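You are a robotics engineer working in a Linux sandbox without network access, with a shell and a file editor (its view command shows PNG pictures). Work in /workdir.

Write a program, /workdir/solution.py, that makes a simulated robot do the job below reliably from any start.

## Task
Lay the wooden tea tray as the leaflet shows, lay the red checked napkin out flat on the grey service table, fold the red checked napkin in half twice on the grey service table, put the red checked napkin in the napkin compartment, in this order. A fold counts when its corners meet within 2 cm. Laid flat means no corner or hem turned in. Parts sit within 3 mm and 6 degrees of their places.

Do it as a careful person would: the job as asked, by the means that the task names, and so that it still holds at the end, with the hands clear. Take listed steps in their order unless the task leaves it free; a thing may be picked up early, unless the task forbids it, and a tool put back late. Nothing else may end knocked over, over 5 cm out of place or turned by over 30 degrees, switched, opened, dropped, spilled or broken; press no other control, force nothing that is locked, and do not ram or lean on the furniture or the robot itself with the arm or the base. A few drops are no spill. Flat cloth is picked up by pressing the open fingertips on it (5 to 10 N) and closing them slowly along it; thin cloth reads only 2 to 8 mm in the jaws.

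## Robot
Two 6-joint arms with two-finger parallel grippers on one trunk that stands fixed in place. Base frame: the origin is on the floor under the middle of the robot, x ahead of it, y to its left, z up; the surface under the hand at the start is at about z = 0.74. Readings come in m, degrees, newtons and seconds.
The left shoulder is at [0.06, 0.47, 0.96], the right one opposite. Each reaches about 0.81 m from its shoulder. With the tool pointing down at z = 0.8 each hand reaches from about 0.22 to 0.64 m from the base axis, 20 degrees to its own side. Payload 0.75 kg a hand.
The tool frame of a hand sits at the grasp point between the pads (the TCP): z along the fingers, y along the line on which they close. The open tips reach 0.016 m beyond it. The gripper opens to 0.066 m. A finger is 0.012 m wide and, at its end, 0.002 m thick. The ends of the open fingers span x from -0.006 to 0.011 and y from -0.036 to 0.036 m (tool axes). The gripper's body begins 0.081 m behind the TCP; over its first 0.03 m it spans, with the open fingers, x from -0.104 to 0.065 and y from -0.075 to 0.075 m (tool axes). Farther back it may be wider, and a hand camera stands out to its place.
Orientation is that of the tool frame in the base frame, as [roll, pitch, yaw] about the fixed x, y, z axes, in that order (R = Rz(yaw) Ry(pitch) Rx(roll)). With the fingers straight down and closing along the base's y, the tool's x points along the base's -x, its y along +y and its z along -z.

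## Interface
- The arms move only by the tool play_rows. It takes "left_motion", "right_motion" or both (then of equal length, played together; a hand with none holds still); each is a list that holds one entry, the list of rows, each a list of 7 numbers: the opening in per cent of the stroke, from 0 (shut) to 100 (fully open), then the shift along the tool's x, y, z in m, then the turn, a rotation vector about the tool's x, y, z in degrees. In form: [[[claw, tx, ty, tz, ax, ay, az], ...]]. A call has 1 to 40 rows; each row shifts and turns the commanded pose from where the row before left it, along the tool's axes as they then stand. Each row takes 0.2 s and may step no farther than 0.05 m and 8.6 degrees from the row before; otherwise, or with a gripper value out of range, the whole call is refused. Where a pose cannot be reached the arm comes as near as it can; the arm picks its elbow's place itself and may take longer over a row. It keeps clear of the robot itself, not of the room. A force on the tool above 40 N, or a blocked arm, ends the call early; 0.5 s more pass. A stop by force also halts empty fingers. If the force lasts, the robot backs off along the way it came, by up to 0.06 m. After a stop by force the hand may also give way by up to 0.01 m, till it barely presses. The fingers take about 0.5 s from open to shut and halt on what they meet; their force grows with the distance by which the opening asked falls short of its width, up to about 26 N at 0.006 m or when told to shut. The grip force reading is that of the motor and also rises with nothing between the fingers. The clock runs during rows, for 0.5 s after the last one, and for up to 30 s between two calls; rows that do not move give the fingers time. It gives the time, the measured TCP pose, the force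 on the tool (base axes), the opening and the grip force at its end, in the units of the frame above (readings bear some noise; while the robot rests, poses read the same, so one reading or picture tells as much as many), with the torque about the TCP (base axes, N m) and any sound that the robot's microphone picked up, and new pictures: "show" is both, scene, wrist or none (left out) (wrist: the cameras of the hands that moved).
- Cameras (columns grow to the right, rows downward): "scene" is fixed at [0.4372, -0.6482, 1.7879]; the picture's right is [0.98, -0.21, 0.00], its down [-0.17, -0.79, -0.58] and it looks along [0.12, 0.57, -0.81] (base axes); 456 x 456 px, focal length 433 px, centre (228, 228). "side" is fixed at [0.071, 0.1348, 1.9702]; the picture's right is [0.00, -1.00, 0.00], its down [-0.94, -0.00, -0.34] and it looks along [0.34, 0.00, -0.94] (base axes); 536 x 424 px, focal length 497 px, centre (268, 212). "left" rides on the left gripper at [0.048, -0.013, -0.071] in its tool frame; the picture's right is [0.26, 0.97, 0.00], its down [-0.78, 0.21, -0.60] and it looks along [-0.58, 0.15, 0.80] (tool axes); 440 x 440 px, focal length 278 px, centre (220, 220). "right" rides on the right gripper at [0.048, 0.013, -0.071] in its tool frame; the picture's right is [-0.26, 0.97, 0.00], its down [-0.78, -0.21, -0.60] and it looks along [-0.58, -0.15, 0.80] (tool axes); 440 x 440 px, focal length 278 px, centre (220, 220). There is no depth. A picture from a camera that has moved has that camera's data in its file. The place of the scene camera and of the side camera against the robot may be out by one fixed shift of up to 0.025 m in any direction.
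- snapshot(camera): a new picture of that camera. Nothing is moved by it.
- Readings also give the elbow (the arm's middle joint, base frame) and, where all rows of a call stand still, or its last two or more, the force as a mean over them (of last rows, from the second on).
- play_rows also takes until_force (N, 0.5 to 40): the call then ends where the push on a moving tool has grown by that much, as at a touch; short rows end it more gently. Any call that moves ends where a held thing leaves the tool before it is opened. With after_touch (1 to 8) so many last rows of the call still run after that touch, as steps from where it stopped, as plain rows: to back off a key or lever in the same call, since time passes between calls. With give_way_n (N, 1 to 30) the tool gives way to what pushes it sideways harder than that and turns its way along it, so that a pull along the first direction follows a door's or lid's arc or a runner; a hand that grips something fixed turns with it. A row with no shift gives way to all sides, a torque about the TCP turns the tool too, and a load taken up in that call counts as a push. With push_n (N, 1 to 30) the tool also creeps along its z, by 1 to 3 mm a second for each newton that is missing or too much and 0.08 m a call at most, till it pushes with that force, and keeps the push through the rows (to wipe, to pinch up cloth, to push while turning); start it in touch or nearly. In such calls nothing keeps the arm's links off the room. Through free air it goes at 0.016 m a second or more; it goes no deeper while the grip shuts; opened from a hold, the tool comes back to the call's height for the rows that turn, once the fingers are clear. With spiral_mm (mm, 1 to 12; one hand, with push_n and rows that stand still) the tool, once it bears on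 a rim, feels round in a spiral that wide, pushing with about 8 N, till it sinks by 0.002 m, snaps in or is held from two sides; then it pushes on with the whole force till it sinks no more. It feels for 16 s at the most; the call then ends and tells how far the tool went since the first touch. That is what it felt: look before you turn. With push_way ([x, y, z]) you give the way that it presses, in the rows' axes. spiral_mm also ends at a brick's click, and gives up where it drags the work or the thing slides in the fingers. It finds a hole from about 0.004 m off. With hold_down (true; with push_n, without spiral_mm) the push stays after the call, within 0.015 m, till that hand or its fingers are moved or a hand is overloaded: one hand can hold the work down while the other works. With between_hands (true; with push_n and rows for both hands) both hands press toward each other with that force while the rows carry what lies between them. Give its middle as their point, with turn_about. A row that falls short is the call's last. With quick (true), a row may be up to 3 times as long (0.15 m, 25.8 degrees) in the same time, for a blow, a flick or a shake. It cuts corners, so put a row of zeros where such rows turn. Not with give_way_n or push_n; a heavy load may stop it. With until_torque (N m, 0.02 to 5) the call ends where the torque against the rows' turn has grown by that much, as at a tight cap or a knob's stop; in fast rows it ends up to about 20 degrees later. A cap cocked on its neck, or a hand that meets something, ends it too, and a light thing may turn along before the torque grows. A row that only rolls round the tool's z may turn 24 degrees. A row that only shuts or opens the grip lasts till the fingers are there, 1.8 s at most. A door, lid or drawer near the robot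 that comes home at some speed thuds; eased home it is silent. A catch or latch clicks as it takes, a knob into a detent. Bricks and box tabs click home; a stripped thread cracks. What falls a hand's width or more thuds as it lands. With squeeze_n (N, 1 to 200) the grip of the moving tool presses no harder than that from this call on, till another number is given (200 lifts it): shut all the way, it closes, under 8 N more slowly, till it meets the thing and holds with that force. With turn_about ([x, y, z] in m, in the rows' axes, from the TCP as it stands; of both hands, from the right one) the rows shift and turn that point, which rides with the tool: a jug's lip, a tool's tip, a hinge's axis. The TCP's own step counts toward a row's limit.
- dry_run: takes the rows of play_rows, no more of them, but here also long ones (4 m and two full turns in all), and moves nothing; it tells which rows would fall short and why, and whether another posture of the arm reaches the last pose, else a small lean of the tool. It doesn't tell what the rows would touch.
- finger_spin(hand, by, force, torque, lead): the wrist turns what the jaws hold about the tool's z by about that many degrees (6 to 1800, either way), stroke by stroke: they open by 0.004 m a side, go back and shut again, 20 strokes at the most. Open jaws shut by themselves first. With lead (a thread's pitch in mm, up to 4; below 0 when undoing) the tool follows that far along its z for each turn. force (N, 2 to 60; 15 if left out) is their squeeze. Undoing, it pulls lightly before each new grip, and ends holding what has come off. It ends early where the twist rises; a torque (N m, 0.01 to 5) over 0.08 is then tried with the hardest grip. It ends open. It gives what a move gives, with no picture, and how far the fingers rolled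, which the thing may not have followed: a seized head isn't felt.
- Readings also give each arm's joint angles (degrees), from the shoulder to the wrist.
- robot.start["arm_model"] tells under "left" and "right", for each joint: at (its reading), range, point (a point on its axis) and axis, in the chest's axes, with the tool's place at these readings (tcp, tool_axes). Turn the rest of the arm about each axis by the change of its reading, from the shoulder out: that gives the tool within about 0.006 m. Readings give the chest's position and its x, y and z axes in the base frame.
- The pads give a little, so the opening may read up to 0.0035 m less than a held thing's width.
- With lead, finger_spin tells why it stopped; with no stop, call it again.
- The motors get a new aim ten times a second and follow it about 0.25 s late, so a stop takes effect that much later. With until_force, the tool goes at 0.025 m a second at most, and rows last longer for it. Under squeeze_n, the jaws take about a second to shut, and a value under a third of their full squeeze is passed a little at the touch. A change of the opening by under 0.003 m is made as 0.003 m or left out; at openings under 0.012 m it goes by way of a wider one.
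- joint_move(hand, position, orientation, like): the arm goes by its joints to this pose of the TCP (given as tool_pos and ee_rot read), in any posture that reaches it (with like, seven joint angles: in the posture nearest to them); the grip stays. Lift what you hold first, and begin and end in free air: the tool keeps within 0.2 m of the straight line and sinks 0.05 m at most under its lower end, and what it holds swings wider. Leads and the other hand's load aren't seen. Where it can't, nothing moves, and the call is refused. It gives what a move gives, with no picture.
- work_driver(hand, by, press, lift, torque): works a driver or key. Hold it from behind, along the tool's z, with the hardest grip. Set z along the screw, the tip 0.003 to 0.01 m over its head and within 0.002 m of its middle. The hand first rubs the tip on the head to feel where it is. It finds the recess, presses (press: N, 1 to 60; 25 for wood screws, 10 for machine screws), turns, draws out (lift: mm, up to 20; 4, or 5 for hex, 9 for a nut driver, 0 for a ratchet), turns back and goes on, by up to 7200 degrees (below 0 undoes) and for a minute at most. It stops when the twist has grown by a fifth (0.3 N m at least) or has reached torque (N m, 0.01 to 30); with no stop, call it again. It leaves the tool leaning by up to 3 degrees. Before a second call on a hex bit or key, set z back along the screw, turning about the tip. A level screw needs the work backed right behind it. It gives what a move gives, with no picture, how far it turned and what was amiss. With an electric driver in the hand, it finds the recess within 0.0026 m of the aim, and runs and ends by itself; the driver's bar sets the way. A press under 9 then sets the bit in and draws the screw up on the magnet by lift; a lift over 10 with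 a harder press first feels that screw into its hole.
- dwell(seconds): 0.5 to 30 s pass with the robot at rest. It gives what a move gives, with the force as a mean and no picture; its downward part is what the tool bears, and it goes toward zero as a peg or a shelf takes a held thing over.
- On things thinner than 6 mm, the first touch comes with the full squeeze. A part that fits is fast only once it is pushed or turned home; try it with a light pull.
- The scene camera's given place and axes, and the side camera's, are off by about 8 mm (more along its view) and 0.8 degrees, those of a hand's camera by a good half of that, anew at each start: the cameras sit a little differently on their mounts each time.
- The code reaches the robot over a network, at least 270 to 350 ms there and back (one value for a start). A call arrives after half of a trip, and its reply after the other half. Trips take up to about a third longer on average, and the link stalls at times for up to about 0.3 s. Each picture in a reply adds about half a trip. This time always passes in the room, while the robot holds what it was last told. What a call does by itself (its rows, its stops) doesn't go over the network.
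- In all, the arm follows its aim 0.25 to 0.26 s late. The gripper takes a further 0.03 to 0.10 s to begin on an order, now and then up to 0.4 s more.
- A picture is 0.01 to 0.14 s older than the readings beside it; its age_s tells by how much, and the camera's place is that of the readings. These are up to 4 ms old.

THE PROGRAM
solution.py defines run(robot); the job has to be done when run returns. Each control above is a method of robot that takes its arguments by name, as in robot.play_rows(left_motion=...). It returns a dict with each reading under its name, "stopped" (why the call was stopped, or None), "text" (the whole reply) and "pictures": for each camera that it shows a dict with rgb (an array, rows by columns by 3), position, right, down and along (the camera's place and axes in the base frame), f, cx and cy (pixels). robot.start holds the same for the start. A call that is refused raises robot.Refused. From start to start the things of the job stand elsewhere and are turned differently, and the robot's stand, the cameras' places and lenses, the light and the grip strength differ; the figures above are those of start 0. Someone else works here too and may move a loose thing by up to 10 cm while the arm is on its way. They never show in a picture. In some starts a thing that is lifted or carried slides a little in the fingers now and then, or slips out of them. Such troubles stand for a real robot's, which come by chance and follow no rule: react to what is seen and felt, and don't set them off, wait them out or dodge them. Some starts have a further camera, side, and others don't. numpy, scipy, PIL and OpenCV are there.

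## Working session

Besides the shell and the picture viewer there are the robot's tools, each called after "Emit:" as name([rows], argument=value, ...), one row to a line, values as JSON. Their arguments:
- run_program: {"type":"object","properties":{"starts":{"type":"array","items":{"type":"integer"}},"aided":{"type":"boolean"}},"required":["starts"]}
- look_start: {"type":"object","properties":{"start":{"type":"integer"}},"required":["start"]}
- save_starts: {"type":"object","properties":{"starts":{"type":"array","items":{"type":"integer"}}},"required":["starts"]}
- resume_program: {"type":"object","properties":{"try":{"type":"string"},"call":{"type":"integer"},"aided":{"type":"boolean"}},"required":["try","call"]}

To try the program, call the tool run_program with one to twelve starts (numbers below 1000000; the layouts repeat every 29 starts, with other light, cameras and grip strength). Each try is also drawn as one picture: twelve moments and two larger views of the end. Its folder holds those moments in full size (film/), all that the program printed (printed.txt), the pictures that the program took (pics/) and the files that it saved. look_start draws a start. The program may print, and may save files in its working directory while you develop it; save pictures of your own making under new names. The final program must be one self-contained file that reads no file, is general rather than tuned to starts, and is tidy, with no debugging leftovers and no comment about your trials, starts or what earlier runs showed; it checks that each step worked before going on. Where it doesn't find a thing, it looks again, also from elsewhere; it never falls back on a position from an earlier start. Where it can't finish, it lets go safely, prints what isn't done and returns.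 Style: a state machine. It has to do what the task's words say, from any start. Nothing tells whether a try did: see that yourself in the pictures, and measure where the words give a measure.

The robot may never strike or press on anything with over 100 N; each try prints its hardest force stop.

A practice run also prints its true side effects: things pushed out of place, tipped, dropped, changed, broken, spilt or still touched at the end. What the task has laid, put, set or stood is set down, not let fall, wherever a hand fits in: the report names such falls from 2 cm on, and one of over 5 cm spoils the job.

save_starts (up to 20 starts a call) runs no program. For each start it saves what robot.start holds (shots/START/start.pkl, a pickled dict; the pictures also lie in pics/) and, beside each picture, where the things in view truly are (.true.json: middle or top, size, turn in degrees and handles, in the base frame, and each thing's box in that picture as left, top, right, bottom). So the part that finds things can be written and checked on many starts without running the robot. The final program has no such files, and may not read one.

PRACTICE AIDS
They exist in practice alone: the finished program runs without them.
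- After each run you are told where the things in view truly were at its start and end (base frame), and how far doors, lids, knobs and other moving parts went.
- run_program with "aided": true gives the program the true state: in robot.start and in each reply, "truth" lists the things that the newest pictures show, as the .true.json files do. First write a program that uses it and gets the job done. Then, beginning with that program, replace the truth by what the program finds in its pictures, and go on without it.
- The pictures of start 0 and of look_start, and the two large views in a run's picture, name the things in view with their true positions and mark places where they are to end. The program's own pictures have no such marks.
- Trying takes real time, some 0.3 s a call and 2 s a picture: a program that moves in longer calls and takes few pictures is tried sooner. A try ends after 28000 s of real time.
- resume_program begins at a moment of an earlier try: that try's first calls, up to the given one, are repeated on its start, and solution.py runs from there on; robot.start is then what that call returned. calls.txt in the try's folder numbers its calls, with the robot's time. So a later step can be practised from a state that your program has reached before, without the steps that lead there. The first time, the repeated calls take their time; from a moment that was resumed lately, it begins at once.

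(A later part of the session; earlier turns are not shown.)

```bash
cd /workdir/dev; cat src/k_cloth.py src/y_job.py
```

```text
# ---------------------------------------------------------------- pressing and pinching cloth

THINNEST_HOLD = 0.0007
TWO_LAYERS = 0.0033     # a pinch that holds both layers is at least so thick
WAD = 0.0048            # a single layer that is thicker has bunched up


def platform_gap(pose):
    centres, radii = hand_balls(pose, 0.0)
    beyond = np.maximum(centres[:, [0, 2]] - [PLATFORM_FRONT, PLATFORM_TOP], 0)
    return np.min(np.linalg.norm(beyond, axis=1) - radii)


def at_ease(hand, *poses):
    """Whether the arm takes these poses well inside its reach, and clear of the robot's platform."""
    return all(within_reach(hand, pose) and np.all(joints_of(hand, pose)[[2, 4]] > (33, 22))
               and platform_gap(pose) > 0.01 for pose in poses)


def gap_between(poses):
    """How near the two hands and forearms come to each other."""
    balls = []
    for hand in HANDS:
        waist, elevation = joints_of(hand, poses[hand])[:2]
        elbow = SHOULDERS[hand] + UPPER_ARM * (spin(waist) @ turn([0, -elevation, 0]))[:, 0]
        centres, radii = hand_balls(poses[hand], 0.024)
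        balls.append((np.r_[centres, np.linspace(centres[len(HAND_BALLS) - 1], elbow, 8)], np.r_[radii, 8 * [0.035]]))
    (left, left_radii), (right, right_radii) = balls
    return np.min(np.linalg.norm(left[:, None] - right, axis=2) - left_radii[:, None] - right_radii)


def reaching(hand, point, axes):
    """The finger ends at a point, with the hand tipped from these axes no more than the arm's reach demands."""
    hinge = np.cross(unit(level(point - SHOULDERS[hand])), UP)
    poses = [Pose(point - tipped @ TIP, tipped)
             for tipped in (turn(hinge * angle) @ axes for angle in sorted(range(-60, 61, 2), key=abs))]
    return next((pose for pose in poses if within_reach(hand, pose)), poses[0])


@dataclass
class Span:
    """Both hands on one line over the table, the left one ahead along its bearing, the jaws closing across it."""
    centre: np.ndarray
    bearing: float
    length: float
    leans: tuple
    cameras_inward: tuple = (False, False)

    def outward(self, hand):
        return heading(self.bearing) * (1 if hand == "left" else -1)

    def end(self, hand, height=0.0):
        return at_height(self.centre + self.length / 2 * self.outward(hand), TABLE_Z + height)

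    def through(self, left, right):
        return replace(self, centre=(left + right) / 2, bearing=bearing(left - right), length=norm(level(left - right)))

    def upright(self, hand, height=0.0):
        """A hand's pose at its end of the line, with both fingertips equally high."""
        index, outward = HANDS.index(hand), self.outward(hand)
        lean = self.leans[index]
        return standing_on(self.end(hand, height), facing(bearing(outward), -lean) if self.cameras_inward[index]
                           else facing(bearing(-outward), lean))

    def pose(self, hand, height, roll=0.0):
        """The same, rolled about the line as nearly by the given angle as the arm allows."""
        def allowed(pose):
            joints = joints_of(hand, pose)
            return within_reach(hand, pose) and platform_gap(pose) > 0.014 and joints[4] > 24 and abs(joints[5]) < 150

        upright = self.upright(hand, height)
        rolled = [upright.turned(turn(angle * heading(self.bearing)), self.end(hand, height))
                  for angle in sorted(range(-60, 61), key=lambda angle: abs(angle - roll))]
        return next(chain(filter(allowed, rolled), (pose for pose in rolled if within_reach(hand, pose))), upright)

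    def poses(self, height):
        return {hand: self.pose(hand, height) for hand in HANDS}

    def leaning(self):
        """The same span with the least leans that keep the hands in reach and apart."""
        for leans in sorted(product(range(-20, 21, 2), range(8, 45, 2)), key=lambda pair: np.hypot(pair[0] - 4, pair[1])):
            tried = replace(self, leans=leans)
            poses = {hand: tried.upright(hand) for hand in HANDS}
            if all(at_ease(hand, pose, pose.raised(0.055)) for hand, pose in poses.items()) and gap_between(poses) > 0.014:
                return tried
        raise Trouble("the hands can't both get at the napkin")


def pinch_thickness(arm):
    """The opening of the shut jaws, with what the squeeze has pressed out of it."""
    return arm.opening + 0.000036 * arm.squeeze


def toe_of(arm):
    return arm.pose(toe(arm.pose.R))


def fingertip_heights(arm):
    return toe_of(arm)[2] + arm.pose.R[2, 1] * arm.opening * np.array([-0.5, 0.5])


def finger_slope(arm):
    return np.degrees(arm.pose.R[2, 1])


def press_down(rig, goals, push):
    """Sets the fingertips on the cloth; gives the options that keep them pressed on it."""
    rig.settle({hand: goal.raised(0.014) for hand, goal in goals.items()}, within=0.0015, tries=2)
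    paths = {}
    for hand, goal in goals.items():
        outward = unit(level(goal.p - SHOULDERS[hand]))
        braced = goal.turned(turn(0.8 * np.cross(UP, outward)), goal(TIP))
        paths[hand] = [goal.raised(0.006), braced.shifted(-0.003 * outward - 0.004 * UP)]
    rig.follow(paths, step=0.005, rest=1)
    pressed = {"push_n": push, "push_way": unit(sum(-goal.R[2] for goal in goals.values())).tolist()}
    rig.play({hand: 3 * [still(rig[hand].claw)] for hand in goals}, **pressed)
    return pressed


def land(rig, goals, push, across, miss, allowed):
    """Presses the hands down, and again a little aside, till each misses its line by no more than is allowed."""
    aims = dict(goals)
    for tries_left in (3, 2, 1, 0):
        pressed = press_down(rig, aims, push)
        misses = {hand: miss(hand) for hand in goals}
        print('   land',*['%.1f'%(1000*m) for m in misses.values()])  # DEV
        if not tries_left or all(abs(misses[hand]) < allowed[hand] for hand in goals):
            break
        aims = {hand: aims[hand].shifted(-0.7 * np.clip(misses[hand], -0.005, 0.005) * across) for hand in goals}
        rig.follow({hand: [rig[hand].pose.raised(0.014)] for hand in goals}, step=0.01)
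    balance(rig, goals, pressed)
    return pressed


def rock(rig, angles, pressed):
    rows = {}
    for hand, angle in angles.items():
        axes, rest = rig[hand].pose.R, still(rig[hand].claw)
        roll = axes.T @ unit(np.cross(axes[:, 1], UP)) * angle
        rows[hand] = [[rest[0], *(toe(axes) - turn(roll) @ toe(axes)), *roll], rest, rest]
    rig.play(rows, **pressed)


def balance(rig, hands, pressed):
    """Rocks the pressed hands onto one fingertip and then the other, and levels them so that both bear."""
    heights = {hand: [] for hand in hands}
    for finger, slope in enumerate((1.8, -1.8)):
        rock(rig, {hand: slope - finger_slope(rig[hand]) for hand in hands}, pressed)
        for hand in hands:
            heights[hand].append(fingertip_heights(rig[hand])[finger])
    level_at = {hand: np.clip(np.degrees(np.diff(heights[hand])[0] / rig[hand].opening), -1.3, 1.3) for hand in hands}
    for attempt in range(3):
        errors = {hand: level_at[hand] - finger_slope(rig[hand]) for hand in hands}
        if max(map(abs, errors.values())) < 0.15:
            break
        rock(rig, {hand: (error + 0.15 * np.sign(error) * (attempt == 0 or error < 0)) * (abs(error) >= 0.15)
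                   for hand, error in errors.items()}, pressed)


def gather(rig, hands, pressed, pinned=np.zeros(3)):
    """Shuts the pressed fingers slowly; the finger on the `pinned` side, if one is given, stays where it is."""
    rows = {}
    for hand in hands:
        widths, toward = np.r_[np.linspace(rig[hand].claw, 0.0125, 8), 0.004, 0.004], rig[hand].pose.R.T @ pinned
        rows[hand] = [[100 * after / FULL_OPENING * (after > 0.01), *toward * (before - after) / 2, 0, 0, 0]
                      for before, after in zip(widths, widths[1:])]
        rig[hand].direction[1] = -1
    rig.play(rows, **pressed)
    if max(rig[hand].opening for hand in hands) > 0.0055:
        rig.grip(hands, 0.0, 2, **pressed)


def spread(rig, hands, pressed):
    """Undoes a pinch: the fingers open on the cloth, drawing it flat again, and are lifted off."""
    rig.grip(hands, 0.014, 1, **pressed)
    rig.grip(hands, 0.06, 7, **pressed)
    rig.follow({hand: [rig[hand].pose.raised(height) for height in (0.02, 0.12)] for hand in hands}, step=0.015)


# ---------------------------------------------------------------- the job as a state machine

HOME = {"left": Pose(np.array([0.33, 0.40, 1.08]), turn([0, 15, 0]) @ DOWN),
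        "right": Pose(np.array([0.30, -0.33, 1.05]), turn([0, 12, 0]) @ DOWN)}
TRAY_VIEWS = {"right": [(0.28, 0, 60), (0.22, 20, 20), (0.22, 0, -25), (0.28, 0, -70)],
              "left": [(0.36, 35, -60), (0.42, 20, 0), (0.34, 35, 60), (0.30, 40, 125)]}
TRAY_SEARCH = ((0.45, -0.25), (0.45, -0.45), (0.45, -0.05))


def survey_tray(rig):
    """Finds the tray, and with it the true places of the hand cameras and the arms' joint offsets."""
    survey, mounts = Survey(rig), {hand: [] for hand in HANDS}

    def sight(hand, near, span):
        arm = rig[hand]
        mounts[hand].append(locate_camera(rig.views[hand].picture, arm.given_mount, FULL_OPENING))
        arm.mount = max(mounts[hand], key=lambda found: found[1])[0]
        view = arm.view(rig.views[hand].picture)
        fit = fit_tray(view, spot_tray(view, near, span))
        if fit.support > 0.8 and fit.seen > 0.3:
            survey.note(hand, view, fit, 0 if survey.marks else survey.new_mark(fit.pose))
            survey.calibrate()

    rig.follow({hand: [HOME[hand]] for hand in HANDS}, opening=FULL_OPENING, step=0.04, rest=1, show=True)
    sight("right", at_height(TRAY_SEARCH[0], TABLE_Z), 0.25)
    for spot in TRAY_SEARCH:
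        if not survey.marks:
            rig.travel("right", viewpoint(rig["right"], at_height(spot, TABLE_Z), 0.34), rest=1, show=True)
            sight("right", at_height(spot, TABLE_Z), 0.25)
    if not survey.marks:
        raise Trouble("the tray is not in sight")
    for hand, views in TRAY_VIEWS.items():
        for distance, lean, roll in views:
            pose = viewpoint(rig[hand], survey.marks[0]([0.05, 0, 0.01]), distance, lean, roll)
            if pose:
                rig.travel(hand, pose, rest=1, show=True)
                sight(hand, survey.marks[0].p, 0.08)
        rig.go(hand, rig[hand].pose.raised(0.04), PARKED[hand], step=0.04)
    if min(sum(seen[0] == hand for seen in survey.sightings) for hand in HANDS) < 2:
        raise Trouble("too few clear pictures of the tray")
    return survey


class Job:
    """Each state is a method that does one step, checks it, and names the state that follows."""

    def __init__(self, robot):
        self.rig = Rig(robot)
        self.waiter = self.folder = self.cloth = self.recess = None
        self.corrections, self.steps_done, self.turn_due = Counter(), 0, 0.0

    @property
    def part(self):
        return next((part for part in (POT, INFUSER, FILLED_POT, LID, CUP) if part not in self.waiter.laid), None)

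    def find_tray(self):
        self.waiter = Waiter(survey_tray(self.rig))
        self.folder = Folder(self.rig, self.waiter.room)
        self.rig.robot.note(cal={h:(self.rig[h].offsets,self.rig[h].shift,self.rig[h].mount.p,self.rig[h].mount.R) for h in HANDS},tray=(self.waiter.room.tray.p,self.waiter.room.tray.R))  # DEV
        return "find_parts"

    def find_parts(self):
        self.rig.robot.tag='survey parts'  # DEV
        missing = self.waiter.search(part for part in PARTS if part not in self.waiter.laid)
        if self.cloth is None:
            return "free_parts"
        if self.part in missing:
            raise Trouble(f"the {self.part.name} is not in sight")
        return "next_part"

    def free_parts(self):
        """A napkin that lies against one of the tea things, or may be hiding one, is drawn aside first."""
        self.cloth, found = self.folder.survey(), self.waiter.room.parts
        print('  gaps',*['%.0f'%(1000*self.cloth.gap_to(pose.p)) for pose in self.waiter.room.parts.values()])  # DEV
        in_the_way = len(found) < len(PARTS) or any(self.cloth.gap_to(pose.p) < 0.024 for pose in found.values())
        return "lay_flat" if in_the_way else "next_part"

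    def next_part(self):
        if self.part is None:
            return "recalibrate"
        if self.part is FILLED_POT:
            parts = self.waiter.room.parts
            parts[FILLED_POT] = parts.pop(POT, None) or parts[FILLED_POT]
            parts.pop(INFUSER, None)
            return "check_part"
        if self.part not in self.waiter.room.parts:
            return "find_parts"
        near_right = norm(level(self.waiter.room.parts[self.part].p - SHOULDERS["right"])) < 0.64
        return "place_part" if near_right else "hand_over"

    def hand_over(self):
        self.rig.park("right")
        self.waiter.hand_over(self.part)
        return "place_part"

    def place_part(self):
        self.rig.park("left")
        self.waiter.move("right", self.part, self.waiter.place_of(self.part), precise=True)
        return "check_part"

    def check_part(self):
        part = self.part
        if part in (INFUSER, LID):
            miss = 0.0 if self.waiter.is_seated(part) else np.inf
        else:
            miss = self.waiter.miss_of(part)
        if miss < min(0.45 + 0.05 * self.corrections[part], 1.0):
            self.waiter.laid.append(part)
            return "next_part"
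        self.corrections[part] += 1
        if self.corrections[part] > 12 or (part is FILLED_POT and miss == np.inf):
            raise Trouble(f"the {part.name} won't come into its place")
        return "nudge_pot" if part is FILLED_POT or (part is POT and miss < 3.5) else "next_part"

    def nudge_pot(self):
        self.waiter.nudge_pot(self.part)
        return "check_part"

    def recalibrate(self):
        """Both cameras have now seen the same things in the middle of the table, which ties the arms together."""
        self.steps_done = 1
        survey, room = self.waiter.survey, self.waiter.room
        since = survey.marks[0].inverse() @ room.tray
        room.tray = survey.calibrate() @ since
        self.rig.robot.note(cal2={h:(self.rig[h].offsets,self.rig[h].shift,self.rig[h].mount.p,self.rig[h].mount.R) for h in HANDS},tray2=(room.tray.p,room.tray.R))  # DEV
        return "check_flat"

    def check_flat(self):
        self.cloth = self.folder.survey()
        if not self.folder.lies_flat(self.cloth) and self.corrections["flat"] < 4:
            self.corrections["flat"] += 1
            return "lay_flat"
        del self.corrections["flat"]
        if self.part:
            return "find_parts"
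        if self.cloth.area < 0.9 * NAPKIN_SIDE ** 2:
            raise Trouble("the napkin doesn't lie flat")
        self.steps_done = 2
        return "fold_once"

    def lay_flat(self):
        self.folder.square_up(self.cloth)
        return "check_flat"

    def fold_once(self):
        self.folder.fold_once(self.cloth)
        return "check_first_fold"

    def check_first_fold(self):
        self.cloth = self.folder.survey()
        if self.cloth.area > 0.85 * NAPKIN_SIDE ** 2:
            return "check_flat"
        if not self.cloth.is_folded(1):
            raise Trouble("the napkin doesn't lie folded in half")
        return "fold_again"

    def fold_again(self):
        self.corrections["second fold"] += 1
        self.folder.fold_again(self.cloth, choosy=self.corrections["second fold"] <= 1)
        return "check_second_fold"

    def check_second_fold(self):
        self.cloth = self.folder.inspect("left", self.folder.near)
        if self.cloth.is_folded(1):
            return "check_first_fold"
        if not self.cloth.is_folded(2):
            raise Trouble("the napkin doesn't lie folded twice")
        self.steps_done, self.turn_due = 3, 90 - self.cloth.yaw
        self.rig.park("left")
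        self.waiter.follow_tray(self.waiter.look_at("right", self.waiter.room.tray([0.03, 0, 0.01]), 0.28))
        return "turn_napkin"

    def turn_napkin(self):
        self.corrections["turn"] += 1
        self.folder.wheel(self.cloth, self.turn_due)
        return "check_turn"

    def check_turn(self):
        """The spine is to face the tray; the napkin may have lagged far behind the hand, but can't run far ahead of it."""
        self.cloth = self.folder.inspect("right", self.folder.near)
        self.turn_due = 15 - wrap(self.cloth.yaw + 15, 90)
        if abs(self.turn_due) > 12 and self.corrections["turn"] < 4:
            return "turn_napkin"
        return "take_napkin"

    def take_napkin(self):
        self.folder.take_spine(self.cloth)
        return "stow_napkin"

    def stow_napkin(self):
        self.folder.draw_in()
        return "check_napkin"

    def check_napkin(self):
        self.cloth = self.folder.inspect("right", self.folder.near, TABLE_Z + TRAY_FLOOR)
        print('  in box',mm((self.cloth.centre-self.waiter.room.tray(COMPARTMENT))[:2]),'tray',mm((self.rig.robot.truth['wooden tea tray']['centre']-self.waiter.room.tray.p)[:2]) if 'wooden tea tray' in self.rig.robot.truth else '')  # DEV
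        beyond = np.abs(self.waiter.room.tray.inverse()(self.cloth.rim) - COMPARTMENT)[:, :2] - COMPARTMENT_HALF
        print('  beyond',mm(beyond.max(0)),'folded',self.cloth.is_folded(2))  # DEV
        if beyond.min(0)[1] > 0:
            return "check_turn"
        if beyond.max() > 0.02 or not self.cloth.is_folded(2):
            raise Trouble("the napkin doesn't lie folded in its compartment")
        self.recess = self.cloth.recess()
        print('  recess',mm(self.recess[:2]))  # DEV
        if norm(self.recess) > 0.01 and self.corrections["corners"] < 3:
            return "even_corners"
        self.steps_done = 4 if norm(self.recess) < 0.02 else 2
        return "finish"

    def even_corners(self):
        self.corrections["corners"] += 1
        self.folder.draw_top_layer(self.cloth, self.recess)
        return "check_napkin"

    def finish(self):
        for hand in HANDS:
            self.rig.park(hand)
        return "done"

    def let_go(self):
        """Opens both hands where they are and lifts them clear."""
        for hand in HANDS:
            arm = self.rig[hand]
            if arm.pose.p[2] < TRAVEL_HEIGHT:
                self.rig.grip([hand], min(max(arm.claw, arm.opening + 0.016), FULL_OPENING), 2)
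                self.rig.go(hand, Pose(at_height(arm.pose.p, TRAVEL_HEIGHT), arm.pose.R), step=0.015)


AFTER_TROUBLE = {"find_parts": "check_part", "hand_over": "find_parts", "place_part": "find_parts",
                 "nudge_pot": "check_part", "lay_flat": "check_flat", "fold_once": "check_first_fold",
                 "fold_again": "check_first_fold", "turn_napkin": "check_turn", "take_napkin": "check_turn",
                 "stow_napkin": "check_napkin", "even_corners": "check_napkin"}
STEPS = ("lay the tea tray", "lay the napkin out flat", "fold the napkin twice", "put the napkin in its compartment")


def run(robot):
    job, state, troubles = Job(robot), "find_tray", Counter()
    state=DEV.begin(job)  # DEV
    while state != "done":
        state=DEV.enter(job,state)  # DEV
        try:
            state = getattr(job, state)()
        except (Trouble, robot.Refused) as trouble:
            print(f"{state}: {trouble}")
            job.let_go()
            troubles[state] += 1
            if troubles[state] > (2 if state.startswith("check") else 5):
                state = "done" if state == "finish" else "finish"
            else:
                state = AFTER_TROUBLE.get(state, state)
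    print("Not done: " + "; ".join(STEPS[job.steps_done:]) if job.steps_done < len(STEPS) else "Done.")
```

```bash
cd /workdir/runs; for s in 206 210 214 221 224 228 227 213 215 209; do echo "== $s"; grep -E "thick|again w|held w|recess|: |pull|strip" 049_start$s/out.txt | cut -c1-140; done
```

```text
== 206
   end left reach 9.0 strip 3.0 offset 4.3 1
   end right reach 20.5 strip 25.0 offset -4.0 1
   end left reach 2.5 strip 20.0 offset 1.0 1
   end right reach 13.5 strip 14.0 offset 1.0 1
   stripes 18,-24
   thick 27 force 6
   again w 27 4
   held w 20 27
  recess 4,8
== 210
   end left reach 10.0 strip 3.0 offset 1.5 1
   end right reach 18.0 strip 25.0 offset -2.5 1
fold_once: a pinch hasn't taken the napkin as it should
   end left reach 8.5 strip 3.0 offset -0.2 1
   end right reach 19.0 strip 25.0 offset -3.2 1
   end left reach 2.5 strip 20.0 offset 0.0 1
   end right reach 12.0 strip 13.5 offset 3.0 1
   stripes 19,-27
   thick 29 force 7
   again w 27 5
   held w 19 27
  recess -6,27
   pull -3,15 rise 19 [ 0.  0. -1.]
  recess -4,18
   pull -3,15 rise 19 [ 0.  0. -1.]
  recess 2,12
   pull 1,9 rise 19 [ 0.  0. -1.]
  recess 2,8
== 214
   end left reach 4.0 strip 3.0 offset -3.2 1
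   end right reach 24.0 strip 25.0 offset -3.7 1
   end left reach -0.5 strip 19.0 offset 0.3 1
   end right reach 15.0 strip 17.0 offset 4.3 1
   stripes 20,-25
   thick 24 force 7
   again w 28 3
   held w 20 18
  recess 2,18
   pull 1,15 rise 19 [ 0.  0. -1.]
  recess 2,14
   pull 1,11 rise 19 [ 0.  0. -1.]
  recess 2,12
   pull 2,9 rise 19 [ 0.  0. -1.]
  recess 2,13
== 221
   end left reach 10.0 strip 3.0 offset 3.3 1
   end right reach 18.0 strip 25.0 offset -5.0 1
   end left reach 4.0 strip 20.0 offset 1.3 1
   end right reach 9.0 strip 12.0 offset 0.8 1
   stripes 19,-27
   thick 25 force 3
   again w 24 10
fold_again: the hands were stopped: the robot kept clear of itself
check_first_fold: the napkin doesn't lie folded in half
check_first_fold: the napkin doesn't lie folded in half
check_first_fold: the napkin doesn't lie folded in half
Not done: fold the napkin twice; put the napkin in its compartment
== 224
   end left reach 10.0 strip 3.0 offset 1.5 1
   end right reach 20.0 strip 25.0 offset -4.5 1
fold_once: the napkin has slipped out of the fingers
   end left reach 8.5 strip 3.0 offset 2.8 1
   end right reach 19.5 strip 25.0 offset -4.0 1
   end left reach 1.0 strip 19.5 offset 1.3 1
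   end right reach 10.5 strip 12.0 offset 1.8 1
   stripes 19,-26
   thick 25 force 6
   again w 21 33
   held w 16 21
  recess 11,1
   pull 8,1 rise 19 [ 0.  0. -1.]
  recess 5,9
   pull 4,6 rise 19 [ 0.  0. -1.]
  recess 4,2
== 228
   end left reach 7.0 strip 3.0 offset -1.2 1
   end right reach 22.5 strip 25.0 offset -5.5 1
   end left reach 4.0 strip 20.0 offset 2.3 1
   end right reach 10.5 strip 12.0 offset 1.8 1
   stripes 18,-27
   thick 8 force 23
   again w 14 32
   held w 21 14
check_second_fold: the napkin doesn't lie folded twice
check_second_fold: the napkin doesn't lie folded twice
check_second_fold: the napkin doesn't lie folded twice
Not done: fold the napkin twice; put the napkin in its compartment
== 227
   end left reach 5.5 strip 3.0 offset -2.5 1
   end right reach 22.5 strip 25.0 offset -4.0 1
   end left reach 1.0 strip 19.0 offset 1.0 1
   end right reach 12.0 strip 16.5 offset 3.5 1
   stripes 18,-26
   thick 34 force 9
   held w 15 24
  recess 8,4
== 213
   end left reach 10.0 strip 3.0 offset 2.8 1
   end right reach 19.5 strip 25.0 offset -3.5 1
   end left reach 2.5 strip 19.5 offset 1.0 1
   end right reach 10.5 strip 15.0 offset -1.0 1
   stripes 18,-26
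   thick 38 force 6
   held w 21 15
  recess 13,1
   pull 10,1 rise 19 [ 0.  0. -1.]
  recess 7,1
== 215
   end left reach 10.0 strip 3.0 offset 1.3 1
   end right reach 21.0 strip 25.0 offset -4.0 1
fold_once: a pinch hasn't taken the napkin as it should
   end left reach 10.0 strip 3.0 offset 1.5 1
   end right reach 18.0 strip 25.0 offset -4.7 1
   end left reach 2.5 strip 19.5 offset 0.3 1
   end right reach 13.5 strip 15.0 offset 2.3 1
   stripes 19,-27
   thick 42 force 3
   held w 20 19
  recess 13,16
   pull 9,12 rise 19 [ 0.  0. -1.]
  recess 6,9
   pull 4,7 rise 19 [ 0.  0. -1.]
  recess 6,9
   pull 4,6 rise 19 [ 0.  0. -1.]
  recess 4,7
== 209
   end left reach 7.0 strip 3.0 offset 4.8 1
   end right reach 17.0 strip 25.0 offset -6.0 1
   end left reach 4.0 strip 21.5 offset 1.3 1
   end right reach 10.5 strip 10.5 offset 0.8 1
   stripes 18,-27
   thick 51 force 7
   held w 20 17
  recess 20,7
   pull 14,5 rise 19 [ 0.  0. -1.]
  recess 10,3
```

```bash
cd /workdir/dev; cat t_w.py; cat src/f_napkin.py
```

```text
from common import *
import sys
ims=[];lab=[]
for a in sys.argv[1:]:
    d,t,c,k=a.split(':'); L=readlog(d.replace('/','_start')); es=[e for e in L if e['tag']==t and c in e['pictures']]
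    for j in k.split(','):
        im=es[int(j)]['pictures'][c]['rgb']; ims.append(np.clip(im*(110/max(im.mean(),40))**.7,0,255).astype(np.uint8)); lab.append(f'{d} {t} {j}')
sheet(ims,3,'/workdir/view/a.png',lab)


# ---------------------------------------------------------------- seeing the napkin

NAPKIN_SIDE, STRIPE_WIDTH = 0.322, 0.008
FIRST_STRIPES = (0.043, 0.037)      # from the top layer's hemmed edge, and from its other loose edge


def disc(radius):
    size = 2 * int(round(radius)) + 1
    return cv2.getStructuringElement(cv2.MORPH_ELLIPSE, (size, size))


def largest_patch(mask):
    labels, count = ndimage.label(mask)
    if count == 0:
        return mask.astype(bool)
    return labels == 1 + np.argmax(np.bincount(labels.ravel())[1:])


def log_colours(view, points):
    smooth, pixels = np.log(cv2.GaussianBlur(view.rgb.astype(np.float32), (0, 0), 0.8) + 4), view.project(points)
    return np.dstack([sample(smooth[..., k], pixels) for k in range(3)])


def red_and_pale(view, plan, clear):
    """Two maps over a plan, each 1 at its threshold: the napkin's red checks, and its pale stripes and hem."""
    colour = log_colours(view, plan.points)
    r, g, b = np.moveaxis(colour, 2, 0)
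    rough = ((r - g) - 1.5 * np.maximum(g - b, 0) > 0.3) & clear
    gap = plan.cell * ndimage.distance_transform_edt(~(rough | ((r - b > 0.35) & clear)))
    around = (gap > 0.015) & (gap < 0.05) & clear
    table = np.median(colour[around], 0) if around.any() else np.full(3, np.median(g))
    r, g, b = np.moveaxis(colour - table, 2, 0)
    return ((r - g) - 2 * np.maximum(g - b, 0)) / 0.35, (r + (r - g) - 2 * np.maximum(g - b - 0.1, 0)) / 0.35


class Cloth:
    """The napkin's footprint on a level plane round a point, put together from one or more pictures.

    What is pale counts as its hem up to a given distance from the red checks.
    """

    def __init__(self, views, near, span=0.36, z=TABLE_Z + 0.001, hem=0.02):
        self.plan = plan = Plan(near[:2] - span, near[:2] + span, 0.0015, z)
        self.views = views
        weight, red, pale = 1e-6, 0.0, 0.0
        for view in views:
            sight, clear = plan.points - view.camera.p, plan.laid(view, view.clear) > 0.99
            share = clear * (-sight[..., 2] / np.sum(sight ** 2, -1) ** 1.5) ** 2
            maps = np.clip(red_and_pale(view, plan, clear), -1, 2)
            weight, red, pale = weight + share, red + share * maps[0], pale + share * maps[1]
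        self.seen, self.red, self.pale = weight > 1e-3, red / weight, pale / weight
        checks = cv2.morphologyEx((self.red > 1).astype(np.uint8), cv2.MORPH_OPEN, disc(1))
        core = largest_patch(cv2.morphologyEx(checks, cv2.MORPH_CLOSE, disc(7)))
        border = (ndimage.distance_transform_edt(~core) < hem / plan.cell) & (self.pale > 1)
        whole = cv2.morphologyEx((core | border).astype(np.uint8), cv2.MORPH_CLOSE, disc(2))
        self.mask = ndimage.binary_fill_holes(largest_patch(cv2.morphologyEx(whole, cv2.MORPH_OPEN, disc(2))))
        self.area = self.mask.sum() * plan.cell ** 2
        if self.area < 0.001:
            raise Trouble("the napkin is not in sight")
        contour = max(cv2.findContours(self.mask.astype(np.uint8), cv2.RETR_EXTERNAL, cv2.CHAIN_APPROX_NONE)[0], key=len)
        self.rim = plan.at(contour[:, 0, ::-1])
        middle, _, angle = cv2.minAreaRect(self.rim[:, :2].astype(np.float32))
        self.centre, self.yaw = at_height(middle, TABLE_Z), wrap(angle, 90)
        self.size = np.ptp(self.rim @ spin(self.yaw), axis=0)[:2]
        self.corners = np.array([self.corner(self.yaw + diagonal) for diagonal in (45, 135, 225, 315)])
        self.hidden = ndimage.binary_dilation(~self.seen, iterations=3)[tuple(contour[:, 0, ::-1].T)]

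    @property
    def pose(self):
        """The middle of its corners, and the turn of its sides."""
        sides = np.roll(self.corners, -1, 0) - self.corners
        askew = [wrap(bearing(side) - self.yaw, 90) for side in sides]
        return Pose(at_height(self.corners.mean(0), TABLE_Z), spin(self.yaw + np.median(askew)))

    @property
    def sides(self):
        """The lengths of its left, near, right and far sides."""
        return np.linalg.norm(np.roll(self.corners, -1, 0) - self.corners, axis=1)

    def is_folded(self, times):
        """Whether it has the area and the outline of the napkin folded in half so many times."""
        ideal = NAPKIN_SIDE / np.array([2, times])
        return self.area < 1.2 * ideal.prod() and np.abs(np.sort(self.size) - ideal - 0.005).max() < 0.025

    def gap_to(self, point):
        return -cv2.pointPolygonTest(self.rim[:, :2].astype(np.float32), tuple(map(float, point[:2])), True)

    def corner(self, diagonal):
        """Where the two stretches of the rim meet that run up to its farthest point along a bearing."""
        tip = self.rim[np.argmax(self.rim @ heading(diagonal))]
        away = self.rim - tip
        distance, side = np.linalg.norm(away, axis=1), away @ heading(diagonal + 90)
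        normals, offsets = [], []
        for sign in (1, -1):
            points = self.rim[(distance > 0.008) & (distance < 0.05) & (sign * side > 0), :2]
            if len(points) < 5:
                return tip
            normal = np.linalg.svd(points - points.mean(0), full_matrices=False)[2][1]
            normals.append(normal)
            offsets.append(normal @ points.mean(0))
        crossing = at_height(np.linalg.lstsq(np.array(normals), np.array(offsets), rcond=None)[0], tip[2])
        return crossing if norm(crossing - tip) < 0.01 else tip

    def edge(self, start, way, breadth=0.025):
        """How far the cloth reaches from a point along a direction, and how wide a red strip runs along it there.

        The strip is the lower of two layers, showing beyond the pale hem of the upper one.
        """
        steps = np.arange(-0.08, 0.4, 0.0005)
        across = np.linspace(-breadth, breadth, 21)[:, None, None] * np.cross(UP, way)
        cells = self.plan.cells(start + steps[:, None] * way + across)[..., ::-1]
        inside = sample(self.mask.astype(np.float32), cells) > 0.5
        lines, last = np.arange(len(cells)), np.max(np.arange(len(steps)) * inside, 1)
        beyond = cells[lines, np.minimum(last + 10, len(steps) - 1)]
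        lines = lines[(last > 50) & (sample(self.seen.astype(np.float32), beyond) > 0.99)]
        if len(lines) < 4:
            raise Trouble("an edge of the napkin is hidden")
        inward = np.median(sample(self.red, cells[lines[:, None], last[lines, None] - np.arange(6, 50)]), 0)
        hem = inward < 0.6 * np.maximum.accumulate(np.maximum(inward, 1.5))
        return float(np.median(steps[last[lines]])), 0.0005 * (6 + np.argmax(np.r_[hem, True]))

    def recess(self):
        """Twice folded, with its loose corners far left: the way from the top layer's corner to the outermost ones.

        The top layer's edges hardly show against the cloth under them, so they are reckoned from its stripes.
        """
        corner, ways, steps = self.corners[0], heading(self.yaw + np.array([0, 90])), np.arange(-0.025, 0.03, 0.0005)
        points = corner - 0.003 * UP + steps[:, None, None] * ways[0] + steps[:, None] * ways[1]
        view = max(self.views, key=lambda view: view.sees(points).mean())
        patch = log_colours(view, points)
        ground = np.median(patch[:50, 66:86], (0, 1))
        r, g, b = np.moveaxis(patch - ground, 2, 0)
        cloth = (r - g > 0.3) | (b - g > 0.25 if ground[0] - ground[2] > 0.3 else r > 0.2)
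        cloth = largest_patch(cv2.morphologyEx(cloth.astype(np.uint8), cv2.MORPH_OPEN, disc(2)))
        reaches = [np.max(steps[rows.any(1)], initial=steps[0]) for rows in (cloth[:, 20:], cloth[20:].T)]
        return sum(way * (0.011 - side * stripe_beside(view, corner + (reach - inset - 0.011) * way, -other,
                                                       (0.016, 0.034), 0.017, corner[2])[0])
                   for way, other, side, reach, inset in zip(ways, ways[::-1], (1, -1), reaches, FIRST_STRIPES))


def stripe_beside(view, point, way, band, window=0.019, z=TABLE_Z + 0.002):
    """How far left of a line the nearest pale stripe runs, over a stretch of that line, and how plain it is."""
    step, half = 0.00025, 16
    offsets = np.arange(-window - 2 * half * step, window + (2 * half + 0.5) * step, step)
    pixels = view.project(at_height(point, z) + offsets[:, None] * np.cross(UP, way)
                          + np.linspace(*band, 9)[:, None, None] * way)
    colour = np.log(view.rgb.astype(np.float32) + 4)
    pale, clear = sample(colour[..., 1] - colour[..., 0], pixels), sample(view.clear, pixels) > 0.99
    profile = np.where(clear.any(0), (pale * clear).sum(0) / np.maximum(clear.sum(0), 1), np.median(pale))
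    score = np.convolve(profile, np.repeat([-1, 1, 1, -1], half) / (2 * half), "valid")
    return offsets[2 * half + np.argmax(score[:-1])], score.max()
```

```bash
cd /workdir/dev; grep -h balanced ../runs/049_start*/out.txt; python3 t_w.py 049/206:bite:right:0 049/206:bitten:right:0 049/210:bite:right:0 049/210:bitten:right:0 049/214:bite:right:0 049/214:bitten:right:0 049/228:bite:right:0 049/228:bitten:right:0 049/224:bite:right:0
```

```text
   balanced -1.0 3.9 along -0.0 1.7 (8, 18)
   balanced 0.5 3.7 along -1.3 0.4 (4, 18)
   balanced -1.2 0.8 along 1.1 1.0 (8, 16)
   balanced -0.7 4.0 along 0.5 -1.2 (4, 18)
   balanced 0.0 3.8 along -0.6 2.9 (10, 16)
   balanced -1.0 1.5 along 0.1 0.5 (8, 18)
   balanced -0.2 0.3 along -0.4 1.7 (8, 18)
   balanced -0.2 0.8 along -0.9 0.3 (4, 18)
   balanced -0.2 1.5 along -1.4 -0.5 (4, 18)
   balanced 0.0 1.6 along -0.8 -0.7 (6, 18)
   balanced -1.2 0.3 along -0.2 0.3 (4, 20)
   balanced 0.3 0.0 along 1.1 -1.4 (8, 16)
```

View /workdir/view/a.png

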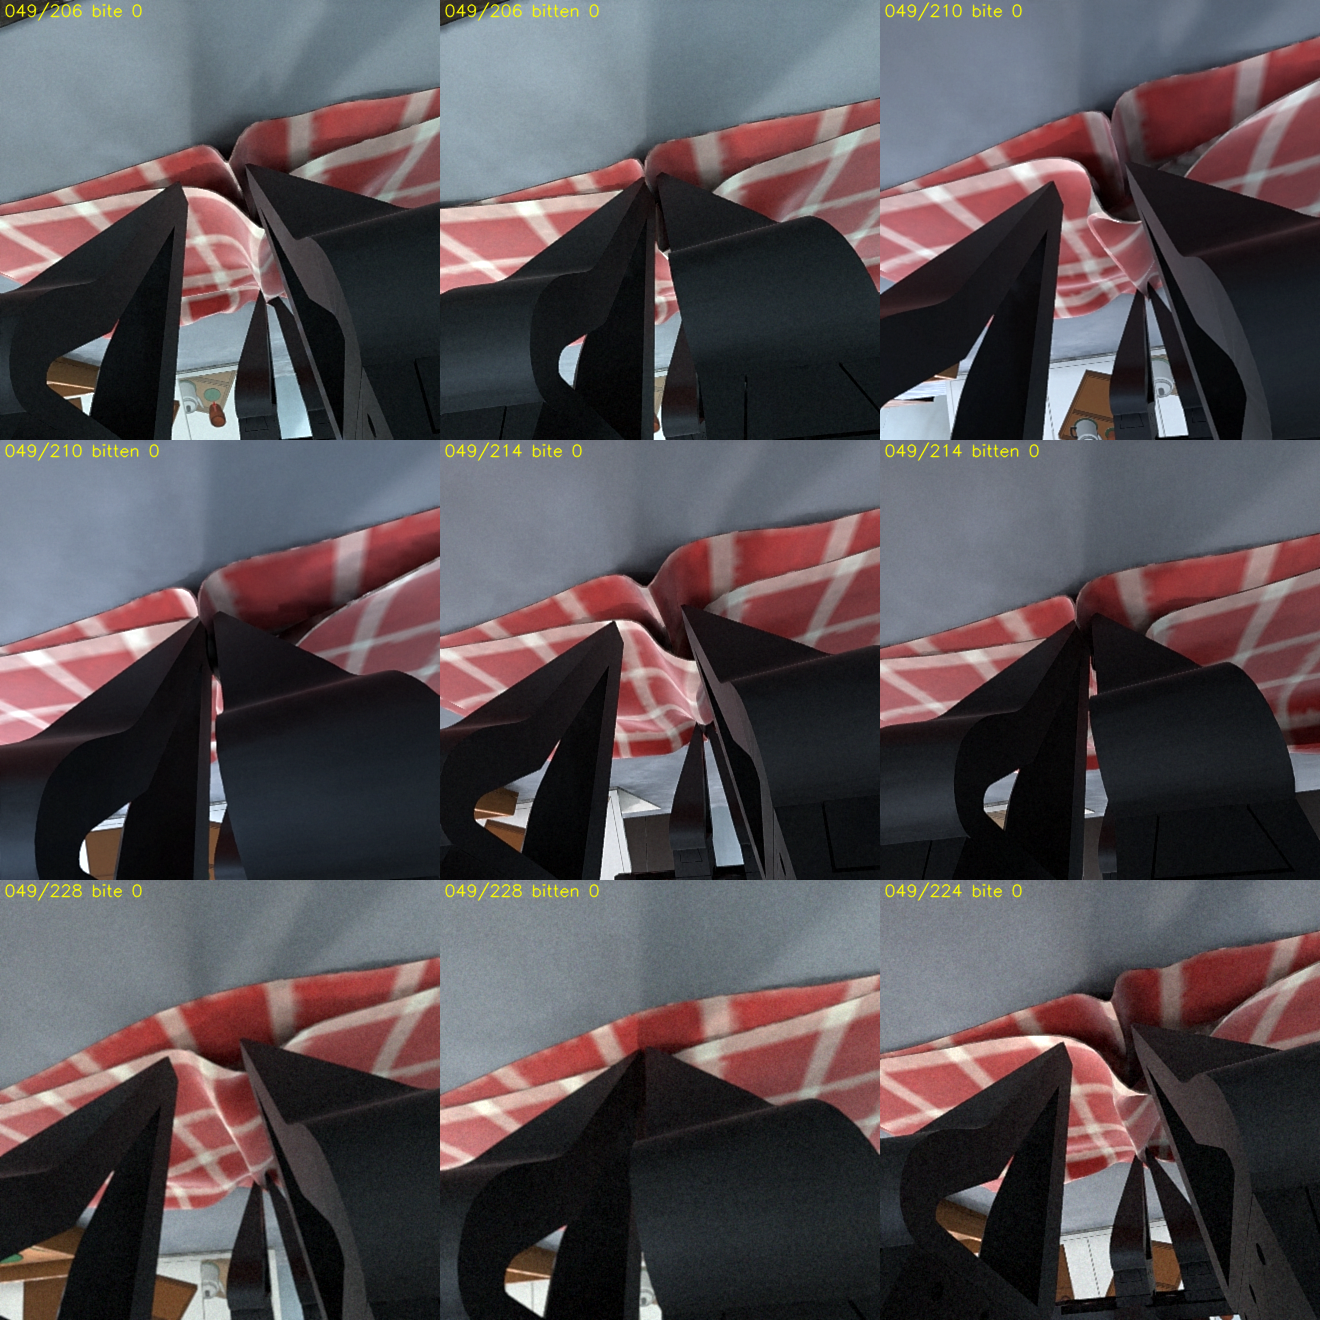

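```bash
cd /workdir/dev; cat src/d_arms.py; cat x49.py; cat n1.py; cat t_gap2.py
```

```text
# ---------------------------------------------------------------- the arms

UPPER_ARM, FOREARM, HAND_LENGTH = 0.3059, 0.3, 0.2
SHOULDERS = {"left": np.array([0.06, 0.47, 0.96]), "right": np.array([0.06, -0.47, 0.96])}
DOWN = np.diag([-1.0, 1.0, -1.0])
TRAVEL_HEIGHT = TABLE_Z + 0.135
PARKED = {"left": Pose(np.array([0.32, 0.42, 0.96]), DOWN), "right": Pose(np.array([0.30, -0.40, 0.96]), DOWN)}
ROW_LIMITS = (0.0495, 8.5)
TOOL_IN_WRIST = np.array([[0.0, 0.0, 1.0], [0.0, 1.0, 0.0], [-1.0, 0.0, 0.0]])


def joints_of(hand, pose):
    """Waist, upper arm elevation, elbow bend, forearm roll, wrist pitch and wrist roll for a tool pose."""
    wrist = pose.p - HAND_LENGTH * pose.R[:, 2] - SHOULDERS[hand]
    span = min(norm(wrist), UPPER_ARM + FOREARM - 1e-4)
    elevation = np.degrees(np.arcsin(unit(wrist)[2])
                           + np.arccos((UPPER_ARM ** 2 + span ** 2 - FOREARM ** 2) / (2 * UPPER_ARM * span)))
    bend = np.degrees(np.arccos((span ** 2 - UPPER_ARM ** 2 - FOREARM ** 2) / (2 * UPPER_ARM * FOREARM)))
    forearm = spin(bearing(wrist)) @ turn([0, bend - elevation, 0])
    wrist_angles = Rotation.from_matrix(forearm.T @ pose.R @ TOOL_IN_WRIST.T).as_euler("XYX", degrees=True)
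    return np.r_[bearing(wrist), elevation, bend, wrist_angles]


def pose_of(hand, joints):
    waist, elevation, bend = joints[:3]
    upper = spin(waist) @ turn([0, -elevation, 0])
    forearm = upper @ turn([0, bend, 0])
    R = forearm @ Rotation.from_euler("XYX", joints[3:], degrees=True).as_matrix() @ TOOL_IN_WRIST
    return Pose(SHOULDERS[hand] + UPPER_ARM * upper[:, 0] + FOREARM * forearm[:, 0] + HAND_LENGTH * R[:, 2], R)


def within_reach(hand, pose):
    """Whether the arm takes this pose with some room left in every joint."""
    waist, elevation, bend, roll, pitch, wrist_roll = joints_of(hand, pose)
    return (abs(waist) < 110 and 12 < elevation < 125 and 27 < bend < 150
            and abs(roll) < 100 and 18 < pitch < 119 and abs(wrist_roll) < 165)


def joint_lag(joints, direction):
    """How far the command has to lead the joints against sag and friction, by the way each last moved."""
    lever = np.cos(np.radians(joints[1]))
    friction = np.array([0.1, 0.39 + 0.55 * lever, 0.34, 0.15, 0.17, 0.1])
    return np.array([0, lever, 0, 0, 0, 0]) + friction * direction


def hand_axes(hand, point, lean=0.0, roll=0.0):
    """Fingers down, leaning away from the shoulder towards a point, rolled about their own axis."""
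    return spin(bearing(point - SHOULDERS[hand])) @ turn([0, -lean, 0]) @ spin(roll) @ DOWN


def between(hand, start, end, share):
    """A pose on the straight way between two; wide turns go the way round that the wrist allows."""
    point, change = start.p + share * (end.p - start.p), turn_vector(end.R @ start.R.T)
    first, last = joints_of(hand, start), joints_of(hand, end)
    if norm(change) > 60 or abs(last[5] - first[5]) > 120:
        return Pose(point, pose_of(hand, first + share * (last - first)).R)
    return Pose(point, turn(share * change) @ start.R)


def fine_enough(poses, step, angle):
    return all(norm(b.p - a.p) <= step and norm(turn_vector(b.R @ a.R.T)) <= angle for a, b in zip(poses, poses[1:]))


def still(opening):
    """A row that only sets the jaws."""
    return [100 * opening / FULL_OPENING] + 6 * [0]


class Arm:
    """One arm: its latest readings, its calibration and the state of its joints' friction."""

    def __init__(self, hand, start):
        self.hand = hand
        self.offsets, self.shift = np.zeros(6), np.zeros(3)
        self.direction = np.zeros(6)
        self.claw = FULL_OPENING
        self.read(start)
        given = self.reading.inverse() @ View(start["pictures"][hand]).camera
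        self.given_mount = self.mount = Pose(given.p, turn(turn_vector(given.R)))

    def read(self, reply):
        angles = Rotation.from_euler("xyz", reply[self.hand + "_ee_rot"], degrees=True)
        self.reading = Pose(np.array(reply[self.hand + "_tool_pos"], float), angles.as_matrix())
        self.opening = reply[self.hand + "_grip_width"]
        self.squeeze = reply[self.hand + "_finger_force"]
        self.force = np.array(reply[self.hand + "_wrist_force"], float)

    def pose_at(self, joints):
        return pose_of(self.hand, joints + self.offsets).shifted(self.shift)

    @property
    def pose(self):
        return self.pose_at(joints_of(self.hand, self.reading))

    def view(self, picture):
        view = View(picture, self.pose @ self.mount)
        hide_fingers(view, self.pose, self.opening)
        return view

    def rows(self, poses, opening):
        """The rows that take the tool through these true poses, and the joints' direction after each."""
        joints, direction = joints_of(self.hand, self.reading), self.direction
        command = pose_of(self.hand, joints + joint_lag(joints, direction))
        rows, directions = [], []
        for pose in poses:
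            wanted = joints_of(self.hand, pose.shifted(-self.shift)) - self.offsets
            direction, joints = np.clip(direction + (wanted - joints) / 0.06, -1, 1), wanted
            following = pose_of(self.hand, joints + joint_lag(joints, direction))
            step, command = command.inverse() @ following, following
            rows.append([100 * opening / FULL_OPENING, *step.p, *turn_vector(step.R)])
            directions.append(direction)
        return np.round(rows, 6), directions


class Rig:
    """The two arms and the calls that move them. Poses are true poses of the tool, by hand."""

    def __init__(self, robot):
        self.robot = robot
        self.arms = {hand: Arm(hand, robot.start) for hand in HANDS}
        self.views = {}

    def __getitem__(self, hand):
        return self.arms[hand]

    def play(self, rows, show=False, **options):
        """Plays rows by hand; gives the reason if the call was stopped."""
        motions = {hand + "_motion": [np.asarray(rows[hand], float).tolist()] for hand in rows}
        reply = self.robot.play_rows(**motions, show="wrist" if show else "none", **options)
        for arm in self.arms.values():
            arm.read(reply)
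        for hand in rows:
            self[hand].claw = rows[hand][-1][0] / 100 * FULL_OPENING
        self.views = {hand: self[hand].view(picture) for hand, picture in reply["pictures"].items()}
        blocked = len(rows) > 1 and "would meet" in reply["text"]
        return reply["stopped"] or ("the robot kept clear of itself" if blocked else None)

    def plan_rows(self, paths, opening, step, rest, pace):
        poses = {hand: [self[hand].pose] for hand in paths}
        for leg in zip(*paths.values()):
            count = 1
            while True:
                legs = {hand: [between(hand, poses[hand][-1], end, share) for share in np.linspace(0, 1, count + 1)]
                        for hand, end in zip(paths, leg)}
                if count > 120 or all(fine_enough(part, pace * step, pace * 7) for part in legs.values()):
                    break
                count += 1 + count // 4
            for hand in paths:
                poses[hand] += legs[hand][1:]
        return {hand: self[hand].rows(route[1:] + rest * route[-1:], self[hand].claw if opening is None else opening)
                for hand, route in poses.items()}

    def follow(self, paths, opening=None, step=0.03, rest=0, show=False, **options):
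        """Takes the hands through their lists of poses in step with each other."""
        for pace in (1.0, 0.75, 0.5):
            plans = self.plan_rows(paths, opening, step, rest, pace)
            steps = np.concatenate([rows for rows, _ in plans.values()])[:, 1:].reshape(-1, 2, 3)
            if np.all(np.linalg.norm(steps, axis=2) < ROW_LIMITS):
                break
        total = len(steps) // len(paths)
        for part in np.array_split(np.arange(total), -(-total // 40)):
            stopped = self.play({hand: plans[hand][0][part] for hand in paths}, show and part[-1] == total - 1, **options)
            for hand in paths:
                self[hand].direction = plans[hand][1][part[-1]]
            if stopped:
                return stopped
        return None

    def go(self, hand, *poses, **options):
        return self.follow({hand: poses}, **options)

    def travel(self, hand, pose, **options):
        """Goes to a pose by a way that is high enough to pass over all that stands on the table."""
        ends = (self[hand].pose, pose)
        if norm(level(pose.p - ends[0].p)) > 0.02 or norm(turn_vector(pose.R @ ends[0].R.T)) > 10:
            ends = [end.raised(max(TRAVEL_HEIGHT - end.p[2], 0.0)) for end in ends]
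        stops = [stop for stop, same in zip(ends, (self[hand].pose, pose)) if stop.p[2] > same.p[2] + 0.002]
        stopped = self.go(hand, *stops, pose, step=0.04, **options)
        if stopped:
            raise Trouble(f"the {hand} hand was stopped on its way: {stopped}")

    def park(self, hand):
        if norm(self[hand].pose.p - PARKED[hand].p) > 0.03:
            self.travel(hand, PARKED[hand], opening=FULL_OPENING)

    def settle(self, goals, within=0.001, tries=5, **options):
        """Repeats a move until the readings agree with the goals."""
        for _ in range(tries):
            away = {hand: [goal] for hand, goal in goals.items() if norm(self[hand].pose.p - goal.p) > within
                    or norm(turn_vector(self[hand].pose.R @ goal.R.T)) > 500 * within}
            if not away or self.follow(away, rest=1, **options):
                return

    def grip(self, hands, opening, rows=3, **options):
        """Opens or shuts the fingers evenly over so many rows, with the hands at rest."""
        ramps = {hand: np.linspace(self[hand].claw, opening, rows + 1)[1:] for hand in hands}
        return self.play({hand: [still(width) for width in ramp] for hand, ramp in ramps.items()}, **options)

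    def look(self, hand):
        return self[hand].view(self.robot.snapshot(camera=hand)["pictures"][hand])
exec(open('/workdir/dev/dv.py').read())
DEV.napkin_only=True; DEV.verbose=False; DEV.trace=False
PINCH_MARGIN=.008
exec(open('/workdir/dev/dv.py').read())
DEV.napkin_only=True; DEV.verbose=False
DEV.trace=True
exec(open('t_gap.py').read().split('A=[]')[0])
def cmd_path(L,i):
    e=L[i]; k=e['kw']; P={h:rd(L[i-1],h) for h in HANDS}; out=[dict(P)]
    for rows in zip(k['left_motion'][0],k['right_motion'][0]):
        for h,row in zip(HANDS,rows): P[h]=P[h]@Pose(np.array(row[1:4]),turn(row[4:]))
        out.append(dict(P))
    return out
for a,n in (('044_start221',71),('047_start221',62),('048_start221',77),('045_start221',70),('048_start207',107)):
    L=pickle.load(open(f'/workdir/runs/{a}/log.pkl','rb')); i=[j for j,e in enumerate(L) if e['n']==n][0]; C=cmd_path(L,i); print(a,L[i]['left_joint angles'],L[i]['right_joint angles'],L[i]['left_elbow'],L[i]['right_elbow'])
    for r in range(5,11):
        g=gaps(C[r]); g2=gaps({'left':C[r-1]['left'],'right':C[r]['right']}); rel=C[r]['left'].inverse()@C[r]['right']
        print('  ',r,'%.0f'%(1000*g[0]),tuple(map(int,g[1])),'old-new %.0f'%(1000*g2[0]),tuple(map(int,g2[1])),C[r]['left'].p,C[r]['right'].p,rel.p,np.round(turn_vector(rel.R)),np.round(joints_of('right',C[r]['right'])),np.round(joints_of('left',C[r]['left'])))
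```

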